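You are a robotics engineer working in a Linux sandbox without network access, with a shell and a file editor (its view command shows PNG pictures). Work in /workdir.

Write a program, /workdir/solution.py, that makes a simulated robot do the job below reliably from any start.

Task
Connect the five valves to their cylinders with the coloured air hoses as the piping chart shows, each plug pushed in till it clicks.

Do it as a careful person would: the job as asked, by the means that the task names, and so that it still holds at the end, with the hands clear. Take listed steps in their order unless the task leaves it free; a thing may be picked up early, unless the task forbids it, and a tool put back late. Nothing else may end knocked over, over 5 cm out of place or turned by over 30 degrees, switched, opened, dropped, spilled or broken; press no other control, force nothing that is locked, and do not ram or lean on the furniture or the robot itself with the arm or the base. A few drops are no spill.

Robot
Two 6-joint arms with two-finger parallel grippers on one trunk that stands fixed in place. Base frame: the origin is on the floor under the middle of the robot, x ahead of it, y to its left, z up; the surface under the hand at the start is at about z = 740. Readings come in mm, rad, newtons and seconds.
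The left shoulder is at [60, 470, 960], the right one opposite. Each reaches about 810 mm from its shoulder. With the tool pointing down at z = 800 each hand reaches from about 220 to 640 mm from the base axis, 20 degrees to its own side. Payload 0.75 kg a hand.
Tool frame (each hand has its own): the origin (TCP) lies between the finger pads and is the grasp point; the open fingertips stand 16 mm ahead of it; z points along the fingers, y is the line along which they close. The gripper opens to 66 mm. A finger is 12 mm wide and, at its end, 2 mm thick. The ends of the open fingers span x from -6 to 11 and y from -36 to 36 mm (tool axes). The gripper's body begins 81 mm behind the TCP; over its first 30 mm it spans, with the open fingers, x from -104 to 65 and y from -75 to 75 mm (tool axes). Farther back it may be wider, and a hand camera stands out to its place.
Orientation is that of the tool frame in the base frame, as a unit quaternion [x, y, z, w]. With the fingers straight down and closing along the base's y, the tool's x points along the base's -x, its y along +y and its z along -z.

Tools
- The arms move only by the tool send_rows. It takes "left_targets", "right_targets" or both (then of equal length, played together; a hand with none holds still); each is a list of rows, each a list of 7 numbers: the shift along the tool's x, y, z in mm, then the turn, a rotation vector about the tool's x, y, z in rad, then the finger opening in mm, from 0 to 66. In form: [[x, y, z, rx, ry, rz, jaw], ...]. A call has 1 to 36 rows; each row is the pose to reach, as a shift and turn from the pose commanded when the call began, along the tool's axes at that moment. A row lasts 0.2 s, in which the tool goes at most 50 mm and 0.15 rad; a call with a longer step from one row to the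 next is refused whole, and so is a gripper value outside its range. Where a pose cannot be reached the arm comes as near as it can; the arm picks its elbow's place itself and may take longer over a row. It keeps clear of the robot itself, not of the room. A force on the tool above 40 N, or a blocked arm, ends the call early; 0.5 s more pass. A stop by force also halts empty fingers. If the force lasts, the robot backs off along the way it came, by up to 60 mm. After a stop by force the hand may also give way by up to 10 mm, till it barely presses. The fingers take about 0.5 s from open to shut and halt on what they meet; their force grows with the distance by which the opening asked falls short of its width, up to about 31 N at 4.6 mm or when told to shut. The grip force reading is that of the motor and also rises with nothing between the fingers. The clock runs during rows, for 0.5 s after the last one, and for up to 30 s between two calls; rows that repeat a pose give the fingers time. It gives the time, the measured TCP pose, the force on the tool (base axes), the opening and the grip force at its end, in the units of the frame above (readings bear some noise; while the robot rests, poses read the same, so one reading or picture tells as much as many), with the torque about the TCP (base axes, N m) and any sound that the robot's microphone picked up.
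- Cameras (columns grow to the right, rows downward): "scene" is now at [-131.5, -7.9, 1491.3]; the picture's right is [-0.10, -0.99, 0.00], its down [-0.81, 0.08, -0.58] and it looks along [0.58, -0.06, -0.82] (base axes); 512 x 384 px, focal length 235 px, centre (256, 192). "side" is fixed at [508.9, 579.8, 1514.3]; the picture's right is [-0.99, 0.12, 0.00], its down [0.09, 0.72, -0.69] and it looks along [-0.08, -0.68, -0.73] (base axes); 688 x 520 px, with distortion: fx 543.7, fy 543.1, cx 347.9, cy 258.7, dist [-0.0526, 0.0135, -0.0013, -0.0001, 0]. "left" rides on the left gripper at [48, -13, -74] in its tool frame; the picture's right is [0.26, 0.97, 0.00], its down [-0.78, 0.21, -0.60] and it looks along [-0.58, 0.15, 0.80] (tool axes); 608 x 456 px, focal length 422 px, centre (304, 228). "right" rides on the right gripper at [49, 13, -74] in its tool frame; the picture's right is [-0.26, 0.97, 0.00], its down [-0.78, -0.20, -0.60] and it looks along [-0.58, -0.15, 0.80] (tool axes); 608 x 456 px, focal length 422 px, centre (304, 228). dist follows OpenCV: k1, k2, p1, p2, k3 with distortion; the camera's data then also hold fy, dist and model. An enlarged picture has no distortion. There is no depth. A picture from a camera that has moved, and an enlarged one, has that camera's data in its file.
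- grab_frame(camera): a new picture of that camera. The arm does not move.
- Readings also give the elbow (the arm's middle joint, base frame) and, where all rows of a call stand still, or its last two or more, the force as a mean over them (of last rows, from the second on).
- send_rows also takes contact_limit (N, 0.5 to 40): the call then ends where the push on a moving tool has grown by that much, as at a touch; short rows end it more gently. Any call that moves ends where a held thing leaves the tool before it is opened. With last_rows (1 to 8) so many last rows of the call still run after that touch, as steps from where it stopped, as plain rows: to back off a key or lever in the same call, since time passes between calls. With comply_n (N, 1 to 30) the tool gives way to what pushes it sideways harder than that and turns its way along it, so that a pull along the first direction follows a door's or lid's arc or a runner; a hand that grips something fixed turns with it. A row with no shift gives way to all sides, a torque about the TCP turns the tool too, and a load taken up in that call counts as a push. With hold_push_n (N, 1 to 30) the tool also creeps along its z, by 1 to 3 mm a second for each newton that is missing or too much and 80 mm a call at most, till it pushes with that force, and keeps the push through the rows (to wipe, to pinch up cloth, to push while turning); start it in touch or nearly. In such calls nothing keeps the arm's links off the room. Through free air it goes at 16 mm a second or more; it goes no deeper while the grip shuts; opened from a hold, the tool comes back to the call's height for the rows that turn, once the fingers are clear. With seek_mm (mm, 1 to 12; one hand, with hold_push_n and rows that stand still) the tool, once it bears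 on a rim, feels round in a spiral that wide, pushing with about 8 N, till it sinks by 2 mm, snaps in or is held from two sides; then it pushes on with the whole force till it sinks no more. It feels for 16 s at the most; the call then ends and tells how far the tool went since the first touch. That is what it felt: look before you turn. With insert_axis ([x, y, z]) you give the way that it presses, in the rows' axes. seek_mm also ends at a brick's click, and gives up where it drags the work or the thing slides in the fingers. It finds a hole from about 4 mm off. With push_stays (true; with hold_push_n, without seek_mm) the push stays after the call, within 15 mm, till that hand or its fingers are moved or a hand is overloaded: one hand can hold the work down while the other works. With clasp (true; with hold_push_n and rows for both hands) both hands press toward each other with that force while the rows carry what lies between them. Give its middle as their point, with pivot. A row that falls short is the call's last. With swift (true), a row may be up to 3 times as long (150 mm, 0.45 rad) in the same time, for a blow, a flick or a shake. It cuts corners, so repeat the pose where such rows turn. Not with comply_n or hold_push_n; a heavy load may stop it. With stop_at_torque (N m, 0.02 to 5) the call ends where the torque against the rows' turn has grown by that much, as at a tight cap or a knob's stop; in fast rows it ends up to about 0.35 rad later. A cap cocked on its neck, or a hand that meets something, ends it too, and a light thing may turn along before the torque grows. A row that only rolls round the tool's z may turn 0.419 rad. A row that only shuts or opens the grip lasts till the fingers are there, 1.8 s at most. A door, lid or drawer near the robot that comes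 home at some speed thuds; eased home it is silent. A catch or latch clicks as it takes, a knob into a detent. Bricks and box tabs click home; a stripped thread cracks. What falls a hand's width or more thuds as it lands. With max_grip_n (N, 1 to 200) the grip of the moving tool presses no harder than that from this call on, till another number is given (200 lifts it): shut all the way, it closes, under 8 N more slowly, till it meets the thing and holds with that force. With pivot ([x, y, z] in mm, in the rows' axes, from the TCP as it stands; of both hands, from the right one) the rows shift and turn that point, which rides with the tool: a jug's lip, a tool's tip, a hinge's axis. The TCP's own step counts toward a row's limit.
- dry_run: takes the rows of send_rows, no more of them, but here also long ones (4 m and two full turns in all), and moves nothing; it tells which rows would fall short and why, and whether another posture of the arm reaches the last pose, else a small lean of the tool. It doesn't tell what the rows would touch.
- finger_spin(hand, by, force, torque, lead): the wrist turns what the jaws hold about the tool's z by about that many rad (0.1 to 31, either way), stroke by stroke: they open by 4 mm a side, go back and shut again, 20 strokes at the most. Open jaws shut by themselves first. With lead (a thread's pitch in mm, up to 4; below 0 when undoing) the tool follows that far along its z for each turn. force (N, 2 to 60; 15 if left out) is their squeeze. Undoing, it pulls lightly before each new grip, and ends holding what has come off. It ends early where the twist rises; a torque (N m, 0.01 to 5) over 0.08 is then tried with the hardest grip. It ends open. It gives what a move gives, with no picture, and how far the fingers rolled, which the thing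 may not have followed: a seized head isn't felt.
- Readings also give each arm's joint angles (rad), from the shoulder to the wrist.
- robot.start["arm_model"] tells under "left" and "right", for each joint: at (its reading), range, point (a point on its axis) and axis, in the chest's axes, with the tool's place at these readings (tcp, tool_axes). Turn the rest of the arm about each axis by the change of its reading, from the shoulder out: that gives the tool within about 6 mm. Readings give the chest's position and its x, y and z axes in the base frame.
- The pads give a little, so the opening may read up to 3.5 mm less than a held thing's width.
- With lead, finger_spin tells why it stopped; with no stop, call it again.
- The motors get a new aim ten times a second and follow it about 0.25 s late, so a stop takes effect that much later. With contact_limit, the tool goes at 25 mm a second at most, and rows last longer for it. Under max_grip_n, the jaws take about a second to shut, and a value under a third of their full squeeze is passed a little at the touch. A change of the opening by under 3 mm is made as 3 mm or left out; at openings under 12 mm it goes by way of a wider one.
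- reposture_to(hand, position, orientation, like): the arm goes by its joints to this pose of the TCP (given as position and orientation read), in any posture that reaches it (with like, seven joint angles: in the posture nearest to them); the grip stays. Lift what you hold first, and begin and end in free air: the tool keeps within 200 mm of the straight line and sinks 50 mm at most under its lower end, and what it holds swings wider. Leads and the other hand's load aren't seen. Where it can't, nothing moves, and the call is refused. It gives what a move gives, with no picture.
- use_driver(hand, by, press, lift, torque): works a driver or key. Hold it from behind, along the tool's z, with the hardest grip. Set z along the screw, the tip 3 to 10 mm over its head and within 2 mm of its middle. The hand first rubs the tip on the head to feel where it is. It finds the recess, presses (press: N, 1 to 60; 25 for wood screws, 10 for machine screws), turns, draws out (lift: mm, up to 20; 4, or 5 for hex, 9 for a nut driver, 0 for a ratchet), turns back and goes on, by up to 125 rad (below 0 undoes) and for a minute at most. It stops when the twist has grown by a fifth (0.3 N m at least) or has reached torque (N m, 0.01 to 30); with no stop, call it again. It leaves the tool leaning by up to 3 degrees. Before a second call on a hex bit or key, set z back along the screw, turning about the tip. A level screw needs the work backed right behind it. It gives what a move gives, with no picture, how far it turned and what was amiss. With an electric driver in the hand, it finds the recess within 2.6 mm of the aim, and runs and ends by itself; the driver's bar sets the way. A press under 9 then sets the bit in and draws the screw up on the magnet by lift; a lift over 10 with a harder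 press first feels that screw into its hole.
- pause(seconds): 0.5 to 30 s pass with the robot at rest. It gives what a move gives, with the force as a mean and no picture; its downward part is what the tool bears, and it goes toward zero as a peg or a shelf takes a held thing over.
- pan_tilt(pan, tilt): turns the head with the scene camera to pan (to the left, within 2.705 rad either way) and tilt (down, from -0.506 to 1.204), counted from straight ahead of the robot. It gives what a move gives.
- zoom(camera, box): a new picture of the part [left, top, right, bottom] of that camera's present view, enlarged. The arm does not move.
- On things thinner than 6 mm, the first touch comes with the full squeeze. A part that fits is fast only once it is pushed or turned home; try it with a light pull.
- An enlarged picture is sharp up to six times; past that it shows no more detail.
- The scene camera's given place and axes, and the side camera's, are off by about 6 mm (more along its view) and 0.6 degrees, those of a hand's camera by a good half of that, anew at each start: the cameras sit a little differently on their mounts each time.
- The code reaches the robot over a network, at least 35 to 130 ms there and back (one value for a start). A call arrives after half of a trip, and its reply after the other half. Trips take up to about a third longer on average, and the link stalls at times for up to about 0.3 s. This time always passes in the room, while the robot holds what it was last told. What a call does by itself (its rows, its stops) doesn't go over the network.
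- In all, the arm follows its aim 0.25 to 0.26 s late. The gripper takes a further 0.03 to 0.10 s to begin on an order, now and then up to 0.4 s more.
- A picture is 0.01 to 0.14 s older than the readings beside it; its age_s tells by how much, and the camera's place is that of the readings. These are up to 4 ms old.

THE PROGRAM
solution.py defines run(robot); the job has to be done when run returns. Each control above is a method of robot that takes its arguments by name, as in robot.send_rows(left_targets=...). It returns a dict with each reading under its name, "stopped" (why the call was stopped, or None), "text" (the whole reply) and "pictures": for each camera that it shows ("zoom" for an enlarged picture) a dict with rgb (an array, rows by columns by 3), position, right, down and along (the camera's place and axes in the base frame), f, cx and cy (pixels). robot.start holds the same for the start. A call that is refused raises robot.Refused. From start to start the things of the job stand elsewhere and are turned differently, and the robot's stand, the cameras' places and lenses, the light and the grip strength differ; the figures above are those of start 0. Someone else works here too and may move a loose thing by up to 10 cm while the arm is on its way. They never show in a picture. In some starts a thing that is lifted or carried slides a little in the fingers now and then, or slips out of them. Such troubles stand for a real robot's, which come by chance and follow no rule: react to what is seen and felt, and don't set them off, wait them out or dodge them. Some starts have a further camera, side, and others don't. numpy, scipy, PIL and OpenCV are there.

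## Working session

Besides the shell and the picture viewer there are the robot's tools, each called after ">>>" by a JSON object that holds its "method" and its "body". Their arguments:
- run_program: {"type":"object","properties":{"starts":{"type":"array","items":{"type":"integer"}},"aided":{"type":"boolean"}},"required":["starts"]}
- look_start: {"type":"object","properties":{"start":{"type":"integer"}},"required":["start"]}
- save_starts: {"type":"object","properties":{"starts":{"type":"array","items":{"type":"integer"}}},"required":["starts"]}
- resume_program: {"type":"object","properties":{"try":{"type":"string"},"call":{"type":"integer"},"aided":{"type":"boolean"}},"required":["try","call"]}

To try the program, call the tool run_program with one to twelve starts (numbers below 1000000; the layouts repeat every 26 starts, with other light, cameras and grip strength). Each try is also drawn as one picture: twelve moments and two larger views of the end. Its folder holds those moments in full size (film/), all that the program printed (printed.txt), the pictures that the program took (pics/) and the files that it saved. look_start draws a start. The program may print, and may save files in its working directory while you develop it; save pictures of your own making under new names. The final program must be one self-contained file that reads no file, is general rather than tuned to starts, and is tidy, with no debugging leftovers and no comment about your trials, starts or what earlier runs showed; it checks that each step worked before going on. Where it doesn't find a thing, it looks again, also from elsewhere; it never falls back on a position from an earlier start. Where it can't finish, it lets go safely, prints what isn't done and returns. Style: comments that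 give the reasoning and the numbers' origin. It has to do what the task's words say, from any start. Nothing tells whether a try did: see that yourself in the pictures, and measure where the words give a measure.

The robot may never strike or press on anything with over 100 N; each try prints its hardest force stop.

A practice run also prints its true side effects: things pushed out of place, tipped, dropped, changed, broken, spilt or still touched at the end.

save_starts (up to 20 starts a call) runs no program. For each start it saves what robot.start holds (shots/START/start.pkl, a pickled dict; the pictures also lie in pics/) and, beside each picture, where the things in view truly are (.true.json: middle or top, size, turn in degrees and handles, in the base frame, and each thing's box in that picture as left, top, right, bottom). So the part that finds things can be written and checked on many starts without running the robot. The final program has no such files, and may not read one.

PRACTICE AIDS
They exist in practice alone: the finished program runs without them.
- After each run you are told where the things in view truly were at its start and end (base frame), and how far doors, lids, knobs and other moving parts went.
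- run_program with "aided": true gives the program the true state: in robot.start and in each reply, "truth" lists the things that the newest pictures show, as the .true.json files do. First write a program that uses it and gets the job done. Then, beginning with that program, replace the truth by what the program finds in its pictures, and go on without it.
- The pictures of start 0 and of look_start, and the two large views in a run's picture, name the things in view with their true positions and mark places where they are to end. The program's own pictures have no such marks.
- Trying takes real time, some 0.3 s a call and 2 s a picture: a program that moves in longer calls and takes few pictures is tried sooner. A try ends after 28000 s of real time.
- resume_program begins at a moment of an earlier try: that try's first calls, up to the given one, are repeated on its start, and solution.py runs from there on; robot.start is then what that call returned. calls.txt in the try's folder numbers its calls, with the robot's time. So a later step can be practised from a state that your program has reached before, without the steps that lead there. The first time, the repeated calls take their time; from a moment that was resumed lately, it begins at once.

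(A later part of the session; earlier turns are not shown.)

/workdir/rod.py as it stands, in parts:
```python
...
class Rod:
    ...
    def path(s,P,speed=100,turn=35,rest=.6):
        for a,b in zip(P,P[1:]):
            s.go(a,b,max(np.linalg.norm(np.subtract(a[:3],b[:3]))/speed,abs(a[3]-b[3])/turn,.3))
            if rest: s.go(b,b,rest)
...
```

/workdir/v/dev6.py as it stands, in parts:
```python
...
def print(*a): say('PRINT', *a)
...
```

>>> {"method": "run_program", "body": {"starts": [312,313,315,316,319,320,321,323,326,327,328,329]}}

```text
start 312: the program ran to its end; ended at 1127 s after 740 calls; force stops 0; side effects: none; picture: runs/041_start312/film.png
truly, at the start (base frame, mm): red air hose middle [429.0, -146.0, 745.0]; red hose plug middle [398.0, 78.0, 748.0], turned -173.0 degrees; red hose plug middle [460.0, -370.0, 748.0], turned -173.0 degrees; blue air hose middle [310.0, 13.0, 745.0]; blue hose plug middle [325.0, 239.0, 748.0], turned -5.0 degrees; blue hose plug middle [298.0, -213.0, 748.0], turned 176.0 degrees; yellow air hose middle [503.0, -91.0, 745.0]; yellow hose plug middle [508.0, 136.0, 748.0], turned 179.0 degrees; yellow hose plug middle [498.0, -317.0, 748.0], turned 178.0 degrees; black air hose middle [366.0, -151.0, 745.0]; black hose plug middle [327.0, 72.0, 748.0], turned -173.0 degrees; black hose plug middle [408.0, -373.0, 748.0], turned -171.0 degrees; green air hose middle [472.0, -29.0, 745.0]; green hose plug middle [460.0, 197.0, 748.0], turned -178.0 degrees; green hose plug middle [482.0, -255.0, 748.0], turned -178.0 degrees
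truly, at the end (base frame, mm): red air hose middle [416.0, 134.0, 763.0]; red hose plug middle [531.0, 54.0, 780.0], turned 89.0 degrees; red hose plug middle [531.0, 205.0, 780.0], turned 88.0 degrees; blue air hose middle [421.0, -89.0, 765.0]; blue hose plug middle [531.0, -195.0, 780.0], turned -86.0 degrees; blue hose plug middle [531.0, 12.0, 780.0], turned -90.0 degrees; yellow air hose middle [417.0, 56.0, 761.0]; yellow hose plug middle [531.0, -30.0, 780.0], turned 87.0 degrees; yellow hose plug middle [531.0, 135.0, 780.0], turned 91.0 degrees; black air hose middle [430.0, -194.0, 760.0]; black hose plug middle [531.0, -325.0, 780.0], turned 89.0 degrees; black hose plug middle [531.0, -72.0, 780.0], turned -97.0 degrees; green air hose middle [417.0, -182.0, 761.0]; green hose plug middle [531.0, -260.0, 780.0], turned 90.0 degrees; green hose plug middle [531.0, -114.0, 780.0], turned 91.0 degrees; red tape gun middle [459.0, 427.0, 769.0], turned 5.0 degrees
All ten plugs have clicked into their ports.

start 313: the program ran to its end; ended at 963 s after 706 calls; force stops 0; side effects: none; picture: runs/041_start313/film.png
truly, at the start (base frame, mm): red air hose middle [456.0, 38.0, 745.0]; red hose plug middle [477.0, 263.0, 747.0], turned 174.0 degrees; red hose plug middle [456.0, -189.0, 747.0], turned 4.0 degrees; blue air hose middle [302.0, 13.0, 745.0]; blue hose plug middle [289.0, 239.0, 748.0], turned 3.0 degrees; blue hose plug middle [314.0, -213.0, 748.0], turned -177.0 degrees; yellow air hose middle [487.0, -125.0, 745.0]; yellow hose plug middle [478.0, 101.0, 748.0], turned -178.0 degrees; yellow hose plug middle [497.0, -352.0, 748.0], turned -178.0 degrees; black air hose middle [325.0, -86.0, 745.0];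 black hose plug middle [320.0, 140.0, 748.0], turned -179.0 degrees; black hose plug middle [330.0, -313.0, 748.0], turned -179.0 degrees; green air hose middle [406.0, -149.0, 745.0]; green hose plug middle [366.0, 74.0, 748.0], turned -172.0 degrees; green hose plug middle [454.0, -371.0, 748.0], turned -166.0 degrees; red tape gun middle [459.0, 427.0, 769.0], turned 5.0 degrees
truly, at the end (base frame, mm): red air hose middle [416.0, 131.0, 763.0]; red hose plug middle [531.0, 54.0, 780.0], turned 89.0 degrees; red hose plug middle [531.0, 205.0, 780.0], turned 90.0 degrees; blue air hose middle [421.0, -89.0, 766.0]; blue hose plug middle [531.0, -195.0, 780.0], turned -89.0 degrees; blue hose plug middle [531.0, 12.0, 780.0], turned -91.0 degrees; yellow air hose middle [417.0, 57.0, 761.0]; yellow hose plug middle [531.0, -30.0, 780.0], turned 84.0 degrees; yellow hose plug middle [531.0, 135.0, 780.0], turned 90.0 degrees; black air hose middle [428.0, -195.0, 769.0]; black hose plug middle [531.0, -325.0, 780.0], turned -90.0 degrees; black hose plug middle [531.0, -72.0, 780.0], turned -91.0 degrees; green air hose middle [417.0, -182.0, 761.0]; green hose plug middle [531.0, -260.0, 780.0], turned 87.0 degrees; green hose plug middle [531.0, -114.0, 780.0], turned -92.0 degrees; red tape gun middle [459.0, 427.0, 769.0], turned 5.0 degrees
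All ten plugs have clicked into their ports.

start 315: the program ran to its end; ended at 901 s after 648 calls; force stops 0; side effects: none; picture: runs/041_start315/film.png
truly, at the start (base frame, mm): red air hose middle [419.0, -25.0, 745.0]; red hose plug middle [423.0, 201.0, 748.0], turned 177.0 degrees; red hose plug middle [415.0, -252.0, 748.0], turned -57.0 degrees; blue air hose middle [323.0, -205.0, 745.0]; blue hose plug middle [304.0, 21.0, 748.0], turned 5.0 degrees; blue hose plug middle [341.0, -431.0, 748.0], turned -176.0 degrees; yellow air hose middle [493.0, 5.0, 745.0]; yellow hose plug middle [506.0, 231.0, 748.0], turned 174.0 degrees; yellow hose plug middle [482.0, -221.0, 748.0], turned 176.0 degrees; black air hose middle [394.0, -125.0, 746.0]; black hose plug middle [343.0, 96.0, 747.0], turned -166.0 degrees; black hose plug middle [449.0, -345.0, 748.0], turned 7.0 degrees; green air hose middle [464.0, -158.0, 750.0]; green hose plug middle [544.0, 45.0, 793.0], turned 29.0 degrees; green hose plug middle [400.0, -374.0, 747.0], turned 167.0 degrees
truly, at the end (base frame, mm): red air hose middle [417.0, 85.0, 761.0]; red hose plug middle [531.0, 4.0, 780.0], turned 88.0 degrees; red hose plug middle [531.0, 155.0, 780.0], turned 90.0 degrees; blue air hose middle [421.0, -138.0, 764.0]; blue hose plug middle [532.0, -245.0, 780.0], turned -88.0 degrees; blue hose plug middle [531.0, -38.0, 780.0], turned -92.0 degrees; yellow air hose middle [418.0, 4.0, 762.0]; yellow hose plug middle [531.0, -80.0, 780.0], turned -84.0 degrees; yellow hose plug middle [531.0, 85.0, 780.0], turned -92.0 degrees; black air hose middle [430.0, -245.0, 761.0]; black hose plug middle [532.0, -375.0, 780.0], turned 89.0 degrees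; black hose plug middle [531.0, -122.0, 780.0], turned 92.0 degrees; green air hose middle [417.0, -233.0, 761.0]; green hose plug middle [532.0, -310.0, 780.0], turned 90.0 degrees; green hose plug middle [532.0, -164.0, 780.0], turned 91.0 degrees; red tape gun middle [458.0, 377.0, 769.0], turned 5.0 degrees
All ten plugs have clicked into their ports.

start 316: the program ran to its end; ended at 913 s after 638 calls; force stops 0; side effects: none; picture: runs/041_start316/film.png
truly, at the start (base frame, mm): red air hose middle [431.0, -139.0, 745.0]; red hose plug middle [451.0, 86.0, 748.0], turned 2.0 degrees; red hose plug middle [404.0, -363.0, 748.0], turned -10.0 degrees; blue air hose middle [261.0, -84.0, 745.0]; blue hose plug middle [258.0, 143.0, 748.0], turned 1.0 degrees; blue hose plug middle [263.0, -310.0, 748.0], turned -180.0 degrees; yellow air hose middle [388.0, -5.0, 745.0]; yellow hose plug middle [376.0, 221.0, 748.0], turned -175.0 degrees; yellow hose plug middle [377.0, -231.0, 748.0], turned 168.0 degrees; black air hose middle [302.0, -82.0, 745.0]; black hose plug middle [300.0, 144.0, 748.0], turned -180.0 degrees; black hose plug middle [304.0, -309.0, 748.0], turned -180.0 degrees; green air hose middle [357.0, -84.0, 745.0]; green hose plug middle [347.0, 143.0, 748.0], turned -178.0 degrees; green hose plug middle [366.0, -310.0, 748.0], turned -178.0 degrees
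truly, at the end (base frame, mm): red air hose middle [367.0, 134.0, 761.0]; red hose plug middle [481.0, 54.0, 780.0], turned -87.0 degrees; red hose plug middle [481.0, 205.0, 780.0], turned 92.0 degrees; blue air hose middle [370.0, -89.0, 769.0]; blue hose plug middle [481.0, -195.0, 780.0], turned -89.0 degrees; blue hose plug middle [481.0, 12.0, 780.0], turned -89.0 degrees; yellow air hose middle [367.0, 57.0, 763.0]; yellow hose plug middle [481.0, -30.0, 780.0], turned -88.0 degrees; yellow hose plug middle [481.0, 135.0, 780.0], turned -91.0 degrees; black air hose middle [378.0, -196.0, 768.0]; black hose plug middle [481.0, -325.0, 780.0], turned 89.0 degrees; black hose plug middle [481.0, -72.0, 780.0], turned 92.0 degrees; green air hose middle [367.0, -179.0, 761.0]; green hose plug middle [481.0, -260.0, 780.0], turned 90.0 degrees; green hose plug middle [481.0, -114.0, 780.0], turned -92.0 degrees; red tape gun middle [409.0, 427.0, 769.0], turned 5.0 degrees
All ten plugs have clicked into their ports.

start 319: the program ran to its end; ended at 912 s after 647 calls; force stops 0; side effects: none; picture: runs/041_start319/film.png
truly, at the start (base frame, mm): red air hose middle [505.0, -123.0, 746.0]; red hose plug middle [534.0, 99.0, 747.0], turned 168.0 degrees; red hose plug middle [510.0, -349.0, 747.0], turned 2.0 degrees; blue air hose middle [307.0, 45.0, 745.0]; blue hose plug middle [335.0, 270.0, 748.0], turned -7.0 degrees; blue hose plug middle [278.0, -179.0, 748.0], turned 172.0 degrees; yellow air hose middle [497.0, 44.0, 745.0]; yellow hose plug middle [496.0, 270.0, 748.0], turned 179.0 degrees; yellow hose plug middle [482.0, -180.0, 748.0], turned -60.0 degrees; black air hose middle [349.0, 65.0, 745.0];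 black hose plug middle [373.0, 290.0, 748.0], turned 156.0 degrees; black hose plug middle [334.0, -161.0, 748.0], turned 175.0 degrees; green air hose middle [373.0, -55.0, 745.0]; green hose plug middle [380.0, 170.0, 748.0], turned 172.0 degrees; green hose plug middle [377.0, -282.0, 748.0], turned -179.0 degrees
truly, at the end (base frame, mm): red air hose middle [416.0, 134.0, 764.0]; red hose plug middle [531.0, 205.0, 780.0], turned 89.0 degrees; red hose plug middle [531.0, 54.0, 780.0], turned 92.0 degrees; blue air hose middle [421.0, -90.0, 766.0]; blue hose plug middle [531.0, -195.0, 780.0], turned 89.0 degrees; blue hose plug middle [531.0, 12.0, 780.0], turned -131.0 degrees; yellow air hose middle [417.0, 55.0, 762.0]; yellow hose plug middle [531.0, -30.0, 780.0], turned 89.0 degrees; yellow hose plug middle [531.0, 135.0, 780.0], turned 91.0 degrees; black air hose middle [428.0, -195.0, 767.0]; black hose plug middle [531.0, -325.0, 780.0], turned -89.0 degrees; black hose plug middle [531.0, -72.0, 780.0], turned -90.0 degrees; green air hose middle [417.0, -182.0, 761.0]; green hose plug middle [531.0, -260.0, 780.0], turned 90.0 degrees; green hose plug middle [531.0, -114.0, 780.0], turned 95.0 degrees; red tape gun middle [459.0, 427.0, 769.0], turned 5.0 degrees
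All ten plugs have clicked into their ports.

start 320: the program ran to its end; ended at 1026 s after 696 calls; force stops 0; side effects: none; picture: runs/041_start320/film.png
truly, at the start (base frame, mm): red air hose middle [419.0, -170.0, 745.0]; red hose plug middle [373.0, 52.0, 748.0], turned -169.0 degrees; red hose plug middle [464.0, -392.0, 748.0], turned -169.0 degrees; blue air hose middle [255.0, -90.0, 745.0]; blue hose plug middle [256.0, 137.0, 748.0], turned 0.0 degrees; blue hose plug middle [254.0, -316.0, 748.0], turned 179.0 degrees; yellow air hose middle [464.0, -43.0, 745.0]; yellow hose plug middle [465.0, 184.0, 748.0], turned 179.0 degrees; yellow hose plug middle [463.0, -269.0, 748.0], turned 179.0 degrees; black air hose middle [346.0, -178.0, 747.0]; black hose plug middle [280.0, 38.0, 747.0], turned 15.0 degrees; black hose plug middle [408.0, -396.0, 747.0], turned -164.0 degrees; green air hose middle [355.0, -94.0, 745.0]; green hose plug middle [324.0, 127.0, 748.0], turned -161.0 degrees; green hose plug middle [317.0, -312.0, 748.0], turned -20.0 degrees; piping chart middle [745.0, -134.0, 940.0], turned -93.0 degrees
truly, at the end (base frame, mm): red air hose middle [366.0, 133.0, 763.0]; red hose plug middle [481.0, 54.0, 780.0], turned 89.0 degrees; red hose plug middle [481.0, 205.0, 780.0], turned 88.0 degrees; blue air hose middle [371.0, -89.0, 766.0]; blue hose plug middle [481.0, -195.0, 780.0], turned -85.0 degrees; blue hose plug middle [481.0, 12.0, 780.0], turned -89.0 degrees; yellow air hose middle [368.0, 58.0, 761.0]; yellow hose plug middle [481.0, -30.0, 780.0], turned 89.0 degrees; yellow hose plug middle [481.0, 135.0, 780.0], turned 91.0 degrees; black air hose middle [380.0, -194.0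, 760.0]; black hose plug middle [481.0, -325.0, 780.0], turned -89.0 degrees; black hose plug middle [481.0, -72.0, 780.0], turned -90.0 degrees; green air hose middle [366.0, -183.0, 762.0]; green hose plug middle [481.0, -260.0, 780.0], turned 90.0 degrees; green hose plug middle [481.0, -114.0, 780.0], turned 90.0 degrees; red tape gun middle [409.0, 427.0, 769.0], turned 5.0 degrees
Setback with the red hose: it is not where it was
All ten plugs have clicked into their ports.

start 321: the program ran to its end; ended at 1057 s after 734 calls; force stops 0; side effects: none; picture: runs/041_start321/film.png
truly, at the start (base frame, mm): red air hose middle [377.0, -9.0, 745.0]; red hose plug middle [350.0, 215.0, 747.0], turned -178.0 degrees; red hose plug middle [440.0, -226.0, 747.0], turned 19.0 degrees; blue air hose middle [283.0, -89.0, 745.0]; blue hose plug middle [276.0, 137.0, 748.0], turned 2.0 degrees; blue hose plug middle [291.0, -316.0, 748.0], turned -178.0 degrees; yellow air hose middle [508.0, -53.0, 745.0]; yellow hose plug middle [509.0, 173.0, 748.0], turned 179.0 degrees; yellow hose plug middle [507.0, -280.0, 748.0], turned 179.0 degrees; black air hose middle [388.0, 70.0, 746.0]; black hose plug middle [425.0, 292.0, 748.0], turned -10.0 degrees; black hose plug middle [324.0, -147.0, 747.0], turned 161.0 degrees; green air hose middle [426.0, -69.0, 745.0]; green hose plug middle [382.0, 149.0, 747.0], turned 18.0 degrees; green hose plug middle [398.0, -289.0, 747.0], turned 164.0 degrees
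truly, at the end (base frame, mm): red air hose middle [416.0, 134.0, 762.0]; red hose plug middle [531.0, 54.0, 780.0], turned 89.0 degrees; red hose plug middle [531.0, 205.0, 780.0], turned 90.0 degrees; blue air hose middle [421.0, -89.0, 768.0]; blue hose plug middle [531.0, -195.0, 780.0], turned -88.0 degrees; blue hose plug middle [531.0, 12.0, 780.0], turned -91.0 degrees; yellow air hose middle [417.0, 57.0, 761.0]; yellow hose plug middle [531.0, -30.0, 780.0], turned 87.0 degrees; yellow hose plug middle [531.0, 135.0, 780.0], turned 91.0 degrees; black air hose middle [428.0, -202.0, 768.0]; black hose plug middle [531.0, -325.0, 780.0], turned -90.0 degrees; black hose plug middle [531.0, -72.0, 780.0], turned -89.0 degrees; green air hose middle [417.0, -181.0, 761.0]; green hose plug middle [531.0, -260.0, 780.0], turned -88.0 degrees; green hose plug middle [531.0, -114.0, 780.0], turned -92.0 degrees; red tape gun middle [459.0, 427.0, 769.0], turned 5.0 degrees
Setback with the black hose: something is in the way of a finger
Setback with the black hose: something is in the way of a finger
All ten plugs have clicked into their ports.

start 323: the program ran to its end; ended at 1069 s after 751 calls; force stops 1, the hardest at 40 N; side effects: none; picture: runs/041_start323/film.png
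truly, at the start (base frame, mm): red air hose middle [440.0, -194.0, 745.0]; red hose plug middle [415.0, 31.0, 748.0], turned 6.0 degrees; red hose plug middle [478.0, -418.0, 748.0], turned -168.0 degrees; blue air hose middle [295.0, -136.0, 745.0]; blue hose plug middle [302.0, 90.0, 748.0], turned -1.0 degrees; blue hose plug middle [289.0, -363.0, 748.0], turned 178.0 degrees; yellow air hose middle [471.0, -128.0, 746.0]; yellow hose plug middle [498.0, 96.0, 747.0], turned 175.0 degrees; yellow hose plug middle [429.0, -351.0, 748.0], turned -23.0 degrees; black air hose middle [325.0, -5.0, 745.0]; black hose plug middle [328.0, 221.0, 748.0], turned 179.0 degrees; black hose plug middle [323.0, -232.0, 748.0], turned 179.0 degrees; green air hose middle [387.0, -117.0, 745.0]; green hose plug middle [363.0, 108.0, 748.0], turned -177.0 degrees; green hose plug middle [407.0, -343.0, 748.0], turned -177.0 degrees
truly, at the end (base frame, mm): red air hose middle [416.0, 134.0, 763.0]; red hose plug middle [531.0, 54.0, 780.0], turned -88.0 degrees; red hose plug middle [531.0, 205.0, 780.0], turned -67.0 degrees; blue air hose middle [421.0, -89.0, 768.0]; blue hose plug middle [531.0, -195.0, 780.0], turned -87.0 degrees; yellow air hose middle [422.0, 73.0, 761.0]; yellow hose plug middle [531.0, -30.0, 780.0], turned -86.0 degrees; yellow hose plug middle [531.0, 135.0, 780.0], turned -92.0 degrees; black air hose middle [428.0, -195.0, 768.0]; black hose plug middle [531.0, -325.0, 780.0], turned 91.0 degrees; black hose plug middle [531.0, -72.0, 780.0], turned 91.0 degrees; green air hose middle [417.0, -183.0, 761.0]; green hose plug middle [531.0, -260.0, 780.0], turned -86.0 degrees; green hose plug middle [531.0, -114.0, 780.0], turned -92.0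 degrees; red tape gun middle [459.0, 427.0, 769.0], turned 5.0 degrees; brown carton back bottom flap middle [344.0, 660.0, 751.0], turned to 0.0 degrees (shut 90.0, open 0.0)
truly, parts that move: brown carton back bottom flap turns from 90 (shut) to 0 (open) degrees: 0 at the start, 0 to 0 on the way, 0 at the end
Setback with the red hose: stopped in row 15 (left hand): the force on the tool passed its limit at 40 N (the readings are from after the stop); the commanded pose is now the measured one
All ten plugs have clicked into their ports.

start 326: the program ran to its end; ended at 1021 s after 747 calls; force stops 0; side effects: none; picture: runs/041_start326/film.png
truly, at the start (base frame, mm): red air hose middle [414.0, -60.0, 747.0]; red hose plug middle [413.0, 167.0, 747.0], turned 2.0 degrees; red hose plug middle [394.0, -284.0, 754.0], turned 164.0 degrees; blue air hose middle [322.0, 0.0, 745.0]; blue hose plug middle [331.0, 226.0, 748.0], turned -2.0 degrees; blue hose plug middle [312.0, -226.0, 748.0], turned 177.0 degrees; yellow air hose middle [507.0, -32.0, 745.0]; yellow hose plug middle [515.0, 195.0, 748.0], turned 178.0 degrees; yellow hose plug middle [498.0, -258.0, 748.0], turned -1.0 degrees; black air hose middle [462.0, -162.0, 748.0]; black hose plug middle [529.0, 51.0, 747.0], turned -8.0 degrees; black hose plug middle [344.0, -353.0, 749.0], turned 145.0 degrees; green air hose middle [403.0, -155.0, 745.0]; green hose plug middle [363.0, 67.0, 748.0], turned -174.0 degrees; green hose plug middle [452.0, -376.0, 748.0], turned -170.0 degrees
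truly, at the end (base frame, mm): red air hose middle [417.0, 135.0, 763.0]; red hose plug middle [531.0, 54.0, 780.0], turned -90.0 degrees; red hose plug middle [531.0, 205.0, 780.0], turned 87.0 degrees; blue air hose middle [420.0, -89.0, 768.0]; blue hose plug middle [531.0, -195.0, 780.0], turned 88.0 degrees; blue hose plug middle [531.0, 12.0, 780.0], turned 93.0 degrees; yellow air hose middle [417.0, 55.0, 761.0]; yellow hose plug middle [531.0, -30.0, 780.0], turned -86.0 degrees; yellow hose plug middle [531.0, 135.0, 780.0], turned 91.0 degrees; black air hose middle [429.0, -199.0, 762.0]; black hose plug middle [531.0, -325.0, 780.0], turned -91.0 degrees; black hose plug middle [531.0, -72.0, 780.0], turned -89.0 degrees; green air hose middle [416.0, -182.0, 765.0]; green hose plug middle [531.0, -260.0, 780.0], turned 89.0 degrees; green hose plug middle [531.0, -114.0, 780.0], turned 90.0 degrees; red tape gun middle [459.0, 427.0, 769.0], turned 5.0 degrees
All ten plugs have clicked into their ports.

start 327: the program ran to its end; ended at 905 s after 664 calls; force stops 1, the hardest at 40 N; side effects: none; picture: runs/041_start327/film.png
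truly, at the start (base frame, mm): red air hose middle [423.0, 61.0, 745.0]; red hose plug middle [409.0, 288.0, 748.0], turned 4.0 degrees; red hose plug middle [435.0, -165.0, 748.0], turned -177.0 degrees; blue air hose middle [305.0, 32.0, 745.0]; blue hose plug middle [315.0, 258.0, 748.0], turned -2.0 degrees; yellow air hose middle [457.0, -41.0, 744.0]; yellow hose plug middle [507.0, 177.0, 748.0], turned 159.0 degrees; yellow hose plug middle [441.0, -266.0, 748.0], turned 178.0 degrees; black air hose middle [332.0, -117.0, 745.0]; black hose plug middle [347.0, 109.0, 748.0], turned 176.0 degrees; black hose plug middle [318.0, -343.0, 748.0], turned 176.0 degrees; green air hose middle [459.0, 87.0, 747.0]; green hose plug middle [426.0, 311.0, 747.0], turned -172.0 degrees; green hose plug middle [503.0, -136.0, 747.0], turned 13.0 degrees
truly, at the end (base frame, mm): red air hose middle [417.0, 135.0, 761.0]; red hose plug middle [531.0, 54.0, 780.0], turned -89.0 degrees; red hose plug middle [531.0, 205.0, 780.0], turned 94.0 degrees; blue air hose middle [421.0, -89.0, 768.0]; blue hose plug middle [531.0, -195.0, 780.0], turned -87.0 degrees; yellow air hose middle [417.0, 57.0, 763.0]; yellow hose plug middle [531.0, -30.0, 780.0], turned 87.0 degrees; yellow hose plug middle [531.0, 135.0, 780.0], turned 90.0 degrees; black air hose middle [428.0, -196.0, 768.0]; black hose plug middle [531.0, -325.0, 780.0], turned 91.0 degrees; black hose plug middle [531.0, -72.0, 780.0], turned 92.0 degrees; green air hose middle [416.0, -184.0, 761.0]; green hose plug middle [531.0, -260.0, 780.0], turned 91.0 degrees; green hose plug middle [531.0, -114.0, 780.0], turned 90.0 degrees; red tape gun middle [459.0, 427.0, 769.0], turned 5.0 degrees; brown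 carton back bottom flap middle [344.0, 660.0, 751.0], turned to 0.0 degrees (shut 90.0, open 0.0)
truly, parts that move: brown carton back bottom flap turns from 90 (shut) to 0 (open) degrees: 0 at the start, 0 to 0 on the way, 0 at the end; brown carton right bottom flap turns from 90 (shut) to 0 (open) degrees: -0 at the start, -0 to -0 on the way, -0 at the end; brown carton back wall turns from 90 (shut) to 0 (open) degrees: 178 at the start, 178 to 178 on the way, 178 at the end
All ten plugs have clicked into their ports.

start 328: the program ran to its end; ended at 971 s after 705 calls; force stops 1, the hardest at 40 N; side effects: none; picture: runs/041_start328/film.png
truly, at the start (base frame, mm): red air hose middle [454.0, -60.0, 745.0]; red hose plug middle [457.0, 166.0, 748.0], turned 179.0 degrees; red hose plug middle [452.0, -287.0, 748.0], turned 179.0 degrees; blue air hose middle [248.0, -163.0, 745.0]; blue hose plug middle [234.0, 63.0, 748.0], turned 4.0 degrees; blue hose plug middle [262.0, -389.0, 748.0], turned -177.0 degrees; yellow air hose middle [422.0, -141.0, 745.0]; yellow hose plug middle [401.0, 85.0, 748.0], turned -175.0 degrees; yellow hose plug middle [443.0, -366.0, 748.0], turned -175.0 degrees; black air hose middle [296.0, -94.0, 745.0]; black hose plug middle [290.0, 132.0, 748.0], turned -179.0 degrees; black hose plug middle [300.0, -321.0, 748.0], turned -179.0 degrees; green air hose middle [335.0, -150.0, 745.0]; green hose plug middle [328.0, 76.0, 748.0], turned -179.0 degrees; green hose plug middle [342.0, -377.0, 748.0], turned -179.0 degrees
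truly, at the end (base frame, mm): red air hose middle [367.0, 84.0, 761.0]; red hose plug middle [481.0, 4.0, 780.0], turned -89.0 degrees; red hose plug middle [481.0, 155.0, 780.0], turned -107.0 degrees; blue air hose middle [371.0, -138.0, 769.0]; blue hose plug middle [482.0, -245.0, 780.0], turned -87.0 degrees; blue hose plug middle [481.0, -38.0, 780.0], turned -92.0 degrees; yellow air hose middle [367.0, 7.0, 763.0]; yellow hose plug middle [481.0, -80.0, 780.0], turned 86.0 degrees; yellow hose plug middle [481.0, 85.0, 780.0], turned 91.0 degrees; black air hose middle [378.0, -244.0, 768.0]; black hose plug middle [481.0, -375.0, 780.0], turned 90.0 degrees; black hose plug middle [481.0, -122.0, 780.0], turned 90.0 degrees; green air hose middle [367.0, -232.0, 761.0]; green hose plug middle [481.0, -310.0, 780.0], turned 89.0 degrees; green hose plug middle [481.0, -164.0, 780.0], turned 123.0 degrees; red tape gun middle [409.0, 377.0, 769.0], turned 5.0 degrees
All ten plugs have clicked into their ports.

start 329: the program ran to its end; ended at 989 s after 700 calls; force stops 0; side effects: none; picture: runs/041_start329/film.png
truly, at the start (base frame, mm): red air hose middle [408.0, -132.0, 747.0]; red hose plug middle [402.0, 95.0, 747.0], turned -174.0 degrees; red hose plug middle [394.0, -358.0, 747.0], turned -8.0 degrees; blue air hose middle [287.0, -74.0, 745.0]; blue hose plug middle [275.0, 152.0, 748.0], turned 3.0 degrees; blue hose plug middle [299.0, -301.0, 748.0], turned -177.0 degrees; yellow air hose middle [498.0, -98.0, 745.0]; yellow hose plug middle [516.0, 128.0, 747.0], turned 174.0 degrees; yellow hose plug middle [500.0, -325.0, 747.0], turned 3.0 degrees; black air hose middle [317.0, -14.0, 745.0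]; black hose plug middle [306.0, 213.0, 748.0], turned -178.0 degrees; black hose plug middle [327.0, -240.0, 748.0], turned -178.0 degrees; green air hose middle [443.0, -171.0, 745.0]; green hose plug middle [383.0, 47.0, 748.0], turned -167.0 degrees; green hose plug middle [495.0, -390.0, 748.0], turned -173.0 degrees
truly, at the end (base frame, mm): red air hose middle [416.0, 133.0, 763.0]; red hose plug middle [531.0, 54.0, 780.0], turned 90.0 degrees; red hose plug middle [531.0, 205.0, 780.0], turned 90.0 degrees; blue air hose middle [420.0, -89.0, 770.0]; blue hose plug middle [531.0, -195.0, 780.0], turned -89.0 degrees; blue hose plug middle [531.0, 12.0, 780.0], turned -89.0 degrees; yellow air hose middle [417.0, 55.0, 762.0]; yellow hose plug middle [531.0, -30.0, 780.0], turned 90.0 degrees; yellow hose plug middle [531.0, 135.0, 780.0], turned 90.0 degrees; black air hose middle [428.0, -196.0, 769.0]; black hose plug middle [532.0, -325.0, 780.0], turned 90.0 degrees; black hose plug middle [531.0, -72.0, 780.0], turned 91.0 degrees; green air hose middle [416.0, -184.0, 761.0]; green hose plug middle [531.0, -260.0, 780.0], turned 90.0 degrees; green hose plug middle [531.0, -114.0, 780.0], turned 90.0 degrees; red tape gun middle [459.0, 427.0, 769.0], turned 5.0 degrees
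All ten plugs have clicked into their ports.
```

View /workdir/runs/041_start323/film.png

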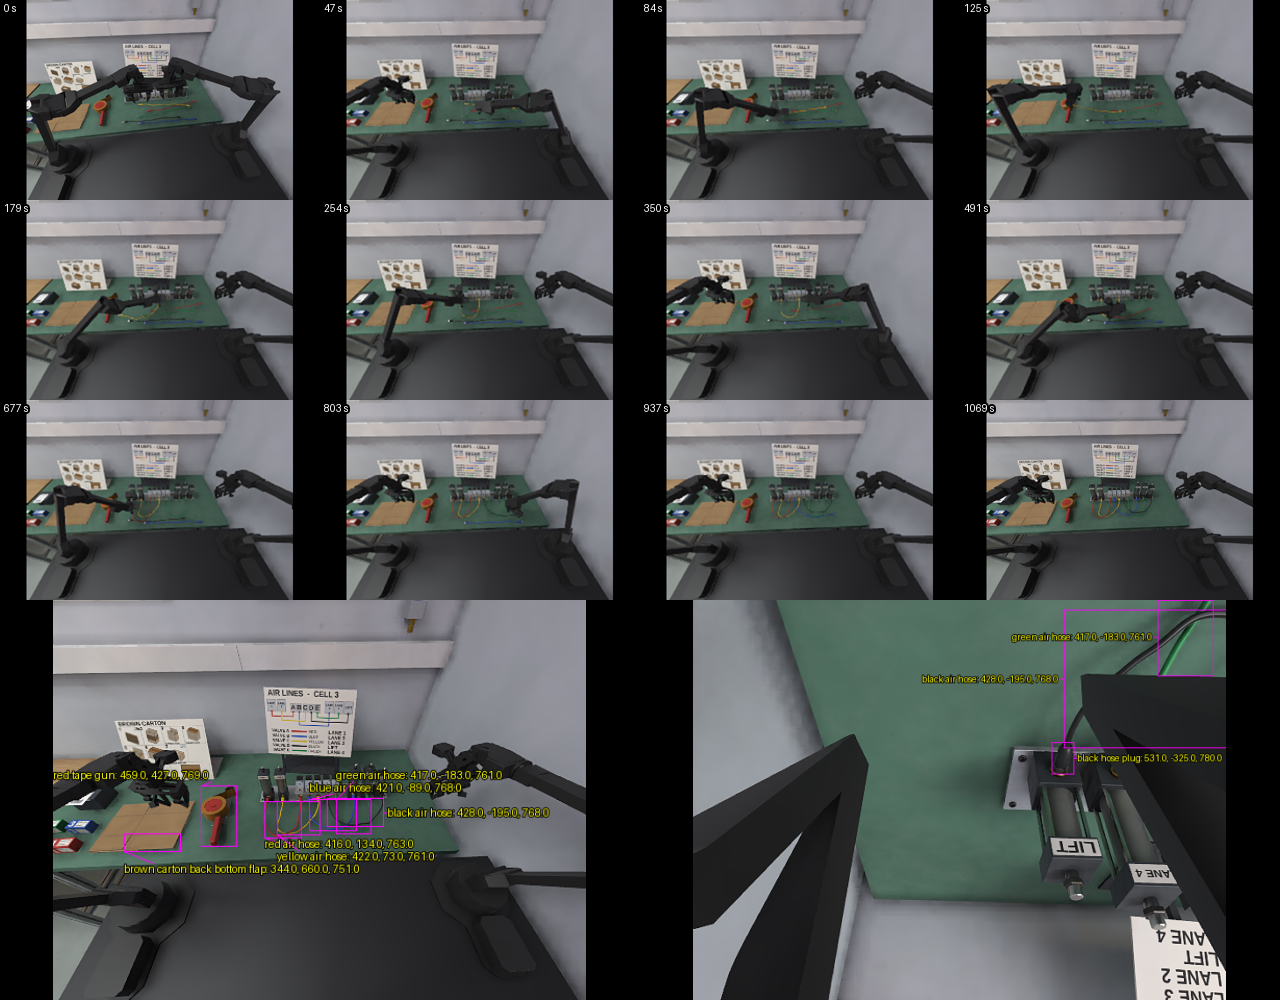

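```bash
cd /workdir; for s in 323 327; do echo == $s; ls runs/041_start$s/pics/*.png | tail -16 | xargs -n1 basename | tr '\n' ' '; echo; tail -22 runs/041_start$s/calls.txt | tr '\n' ';'; echo; done; cat mont.py
```

```text
== 323
753_left.png 755_left.png 773_zoom.png 774_zoom.png 775_zoom.png 776_zoom.png 777_zoom.png 778_zoom.png 781_right.png 783_right.png 801_zoom.png 802_zoom.png 803_zoom.png 804_zoom.png 805_zoom.png 806_zoom.png 
730 1046.5 s send_rows;731 1047.5 s send_rows;732 1048.5 s send_rows;733 1049.4 s send_rows;734 1050.8 s send_rows;735 1051.9 s send_rows;736 1053.0 s send_rows;737 1054.2 s send_rows;738 1055.3 s send_rows;739 1056.5 s send_rows;740 1057.9 s send_rows;741 1059.2 s send_rows;742 1060.4 s send_rows;743 1062.0 s send_rows;744 1063.3 s send_rows;745 1067.9 s send_rows;746 1067.9 s zoom;747 1068.0 s zoom;748 1068.1 s zoom;749 1068.8 s zoom;750 1068.9 s zoom;751 1069.0 s zoom;
== 327
647_right.png 668_zoom.png 669_zoom.png 670_zoom.png 672_right.png 674_right.png 683_right.png 685_right.png 690_right.png 693_right.png 713_zoom.png 714_zoom.png 715_zoom.png 716_zoom.png 717_zoom.png 718_zoom.png 
643 882.1 s send_rows;644 883.2 s send_rows;645 884.4 s send_rows;646 885.6 s send_rows;647 886.7 s send_rows;648 887.9 s send_rows;649 889.0 s send_rows;650 890.2 s send_rows;651 891.4 s send_rows;652 892.5 s send_rows;653 893.9 s send_rows;654 895.2 s send_rows;655 896.4 s send_rows;656 898.0 s send_rows;657 899.6 s send_rows;658 903.6 s send_rows;659 903.6 s zoom;660 903.7 s zoom;661 903.8 s zoom;662 904.6 s zoom;663 904.7 s zoom;664 904.7 s zoom;
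import cv2, numpy as np, sys
def mont(imgs, cols, out, size=None, labels=None):
    ims=[]
    for i,im in enumerate(imgs):
        if isinstance(im,str): im=cv2.imread(im)
        if im is None: im=np.zeros((100,100,3),np.uint8)
        if size: im=cv2.resize(im,size,interpolation=cv2.INTER_AREA if im.shape[1]>size[0] else cv2.INTER_CUBIC)
        im=im.copy()
        if labels: cv2.putText(im,str(labels[i]),(4,16),0,0.55,(0,255,255),2)
        ims.append(im)
    h=max(i.shape[0] for i in ims); w=max(i.shape[1] for i in ims)
    rows=(len(ims)+cols-1)//cols
    M=np.zeros((rows*h,cols*w,3),np.uint8)
    for i,im in enumerate(ims):
        r,c=divmod(i,cols); M[r*h:r*h+im.shape[0],c*w:c*w+im.shape[1]]=im
    cv2.imwrite(out,M)
if __name__=='__main__':
    mont(sys.argv[3:],int(sys.argv[2]),sys.argv[1],labels=[s.split('/')[-1][:-4] for s in sys.argv[3:]])
```

```bash
cd /workdir && python3 mont.py v/a.png 3 runs/041_start323/pics/80[2456]_zoom.png runs/041_start327/pics/71[78]_zoom.png && python3 -c "
import cv2; a=cv2.imread('v/a.png'); print(a.shape); cv2.imwrite('v/a.png', cv2.resize(a,None,fx=1600/a.shape[1],fy=1600/a.shape[1],interpolation=cv2.INTER_AREA))"
```

```text
(768, 1536, 3)
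```

View /workdir/v/a.png

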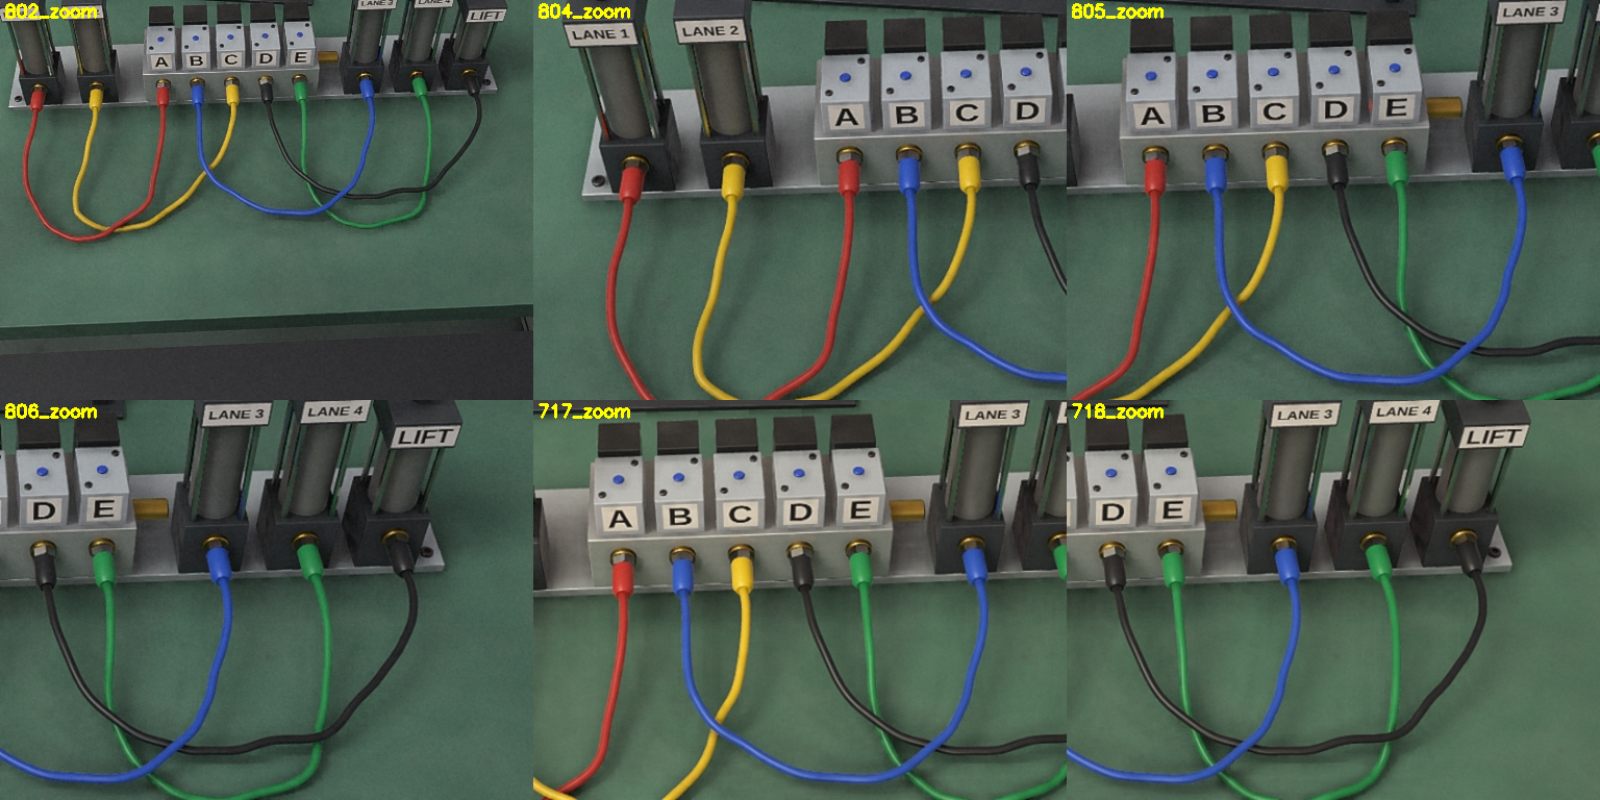

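```bash
cd /workdir && python3 - <<'E'
import glob,os
calls=[l.split() for l in open('runs/041_start323/calls.txt')]
pics=sorted(glob.glob('runs/041_start323/pics/*.png'))
pics=[p for p in pics if not os.path.basename(p).startswith('000')]
pc=[c for c in calls if c[3] in('grab_frame','zoom')]
print(len(pics),len(pc))
print(' '.join(f"{os.path.basename(p)[:-4]}@{c[1]}(#{c[0]})" for p,c in zip(pics,pc)))
E
```

```text
159 159
004_scene@4.9(#4) 005_zoom@5.0(#5) 006_zoom@5.0(#6) 007_zoom@5.1(#7) 008_zoom@6.3(#8) 009_left@6.6(#9) 011_left@9.6(#11) 014_left@11.9(#13) 016_left@16.1(#15) 019_left@22.4(#17) 023_right@30.3(#20) 025_right@32.9(#22) 027_right@35.3(#24) 030_right@40.2(#26) 033_right@46.9(#28) 037_zoom@53.6(#31) 038_zoom@53.6(#32) 039_zoom@53.7(#33) 042_left@61.0(#35) 044_left@62.7(#37) 077_zoom@97.1(#64) 078_zoom@97.2(#65) 079_zoom@97.2(#66) 082_left@104.8(#68) 084_left@107.1(#70) 100_left@120.7(#84) 114_left@155.8(#94) 119_left@159.7(#99) 123_left@161.7(#102) 144_zoom@187.4(#121) 145_zoom@187.4(#122) 146_zoom@187.5(#123) 149_left@194.4(#125) 151_left@196.3(#127) 161_left@205.0(#136) 163_left@211.1(#138) 168_left@215.0(#143) 172_left@216.9(#146) 182_left@226.8(#156) 188_left@231.2(#161) 191_left@233.2(#164) 202_left@243.0(#174) 207_left@247.3(#179) 210_left@249.3(#182) 230_zoom@273.7(#200) 231_zoom@273.8(#201) 232_zoom@273.8(#202) 234_right@280.5(#204) 236_right@282.5(#206) 245_right@290.2(#214) 257_right@328.1(#224) 263_right@332.0(#229) 266_right@334.2(#232) 285_zoom@357.5(#250) 286_zoom@357.6(#251) 287_zoom@357.7(#252) 289_right@364.8(#254) 291_right@366.9(#256) 301_right@375.7(#265) 303_right@383.2(#267) 308_right@387.4(#272) 312_right@389.4(#275) 333_zoom@415.0(#295) 334_zoom@415.0(#296) 335_zoom@415.1(#297) 337_left@422.2(#299) 339_left@424.0(#301) 359_zoom@452.5(#320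) 360_zoom@452.5(#321) 361_zoom@452.6(#322) 364_right@458.6(#324) 366_right@460.4(#326) 382_zoom@482.4(#342) 383_zoom@482.5(#343) 384_zoom@482.5(#344) 387_left@490.6(#346) 389_left@492.9(#348) 398_left@502.1(#357) 410_zoom@524.6(#368) 411_zoom@524.7(#369) 412_zoom@524.7(#370) 414_right@533.5(#372) 416_right@535.5(#374) 435_zoom@561.0(#392) 436_zoom@561.0(#393) 437_zoom@561.1(#394) 439_left@568.4(#396) 441_left@570.3(#398) 455_left@582.8(#411) 466_left@620.2(#421) 471_left@624.3(#426) 474_left@626.3(#429) 495_zoom@652.5(#449) 496_zoom@652.5(#450) 497_zoom@652.6(#451) 499_left@658.4(#453) 501_left@660.1(#455) 511_left@670.2(#465) 514_left@676.8(#467) 519_left@680.8(#472) 522_left@682.8(#475) 544_zoom@710.6(#497) 545_zoom@710.6(#498) 546_zoom@710.7(#499) 549_right@717.2(#501) 551_right@719.2(#503) 562_right@729.9(#514) 573_right@767.1(#524) 578_right@771.1(#529) 581_right@773.1(#532) 599_zoom@796.7(#550) 600_zoom@796.7(#551) 601_zoom@796.8(#552) 604_right@802.7(#554) 606_right@804.9(#556) 615_right@813.7(#565) 617_right@820.5(#567) 622_right@824.4(#572) 625_right@826.4(#575) 647_zoom@852.9(#596) 648_zoom@852.9(#597) 649_zoom@853.0(#598) 651_right@859.6(#600) 653_right@861.9(#602) 662_right@870.8(#611) 673_right@907.6(#621) 678_right@911.5(#626) 681_right@913.5(#629) 700_zoom@937.4(#647) 701_zoom@937.5(#648) 702_zoom@937.5(#649) 704_right@943.5(#651) 706_right@945.7(#653) 715_right@954.5(#662) 717_right@960.8(#664) 722_right@964.8(#669) 725_right@966.8(#672) 746_zoom@992.0(#692) 747_zoom@992.1(#693) 748_zoom@992.1(#694) 749_zoom@992.8(#695) 750_zoom@992.9(#696) 751_zoom@992.9(#697) 753_left@1002.2(#699) 755_left@1004.3(#701) 773_zoom@1028.8(#719) 774_zoom@1028.9(#720) 775_zoom@1029.0(#721) 776_zoom@1029.7(#722) 777_zoom@1029.8(#723) 778_zoom@1029.8(#724) 781_right@1041.9(#726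) 783_right@1044.2(#728) 801_zoom@1067.9(#746) 802_zoom@1068.0(#747) 803_zoom@1068.1(#748) 804_zoom@1068.8(#749) 805_zoom@1068.9(#750) 806_zoom@1069.0(#751)
```

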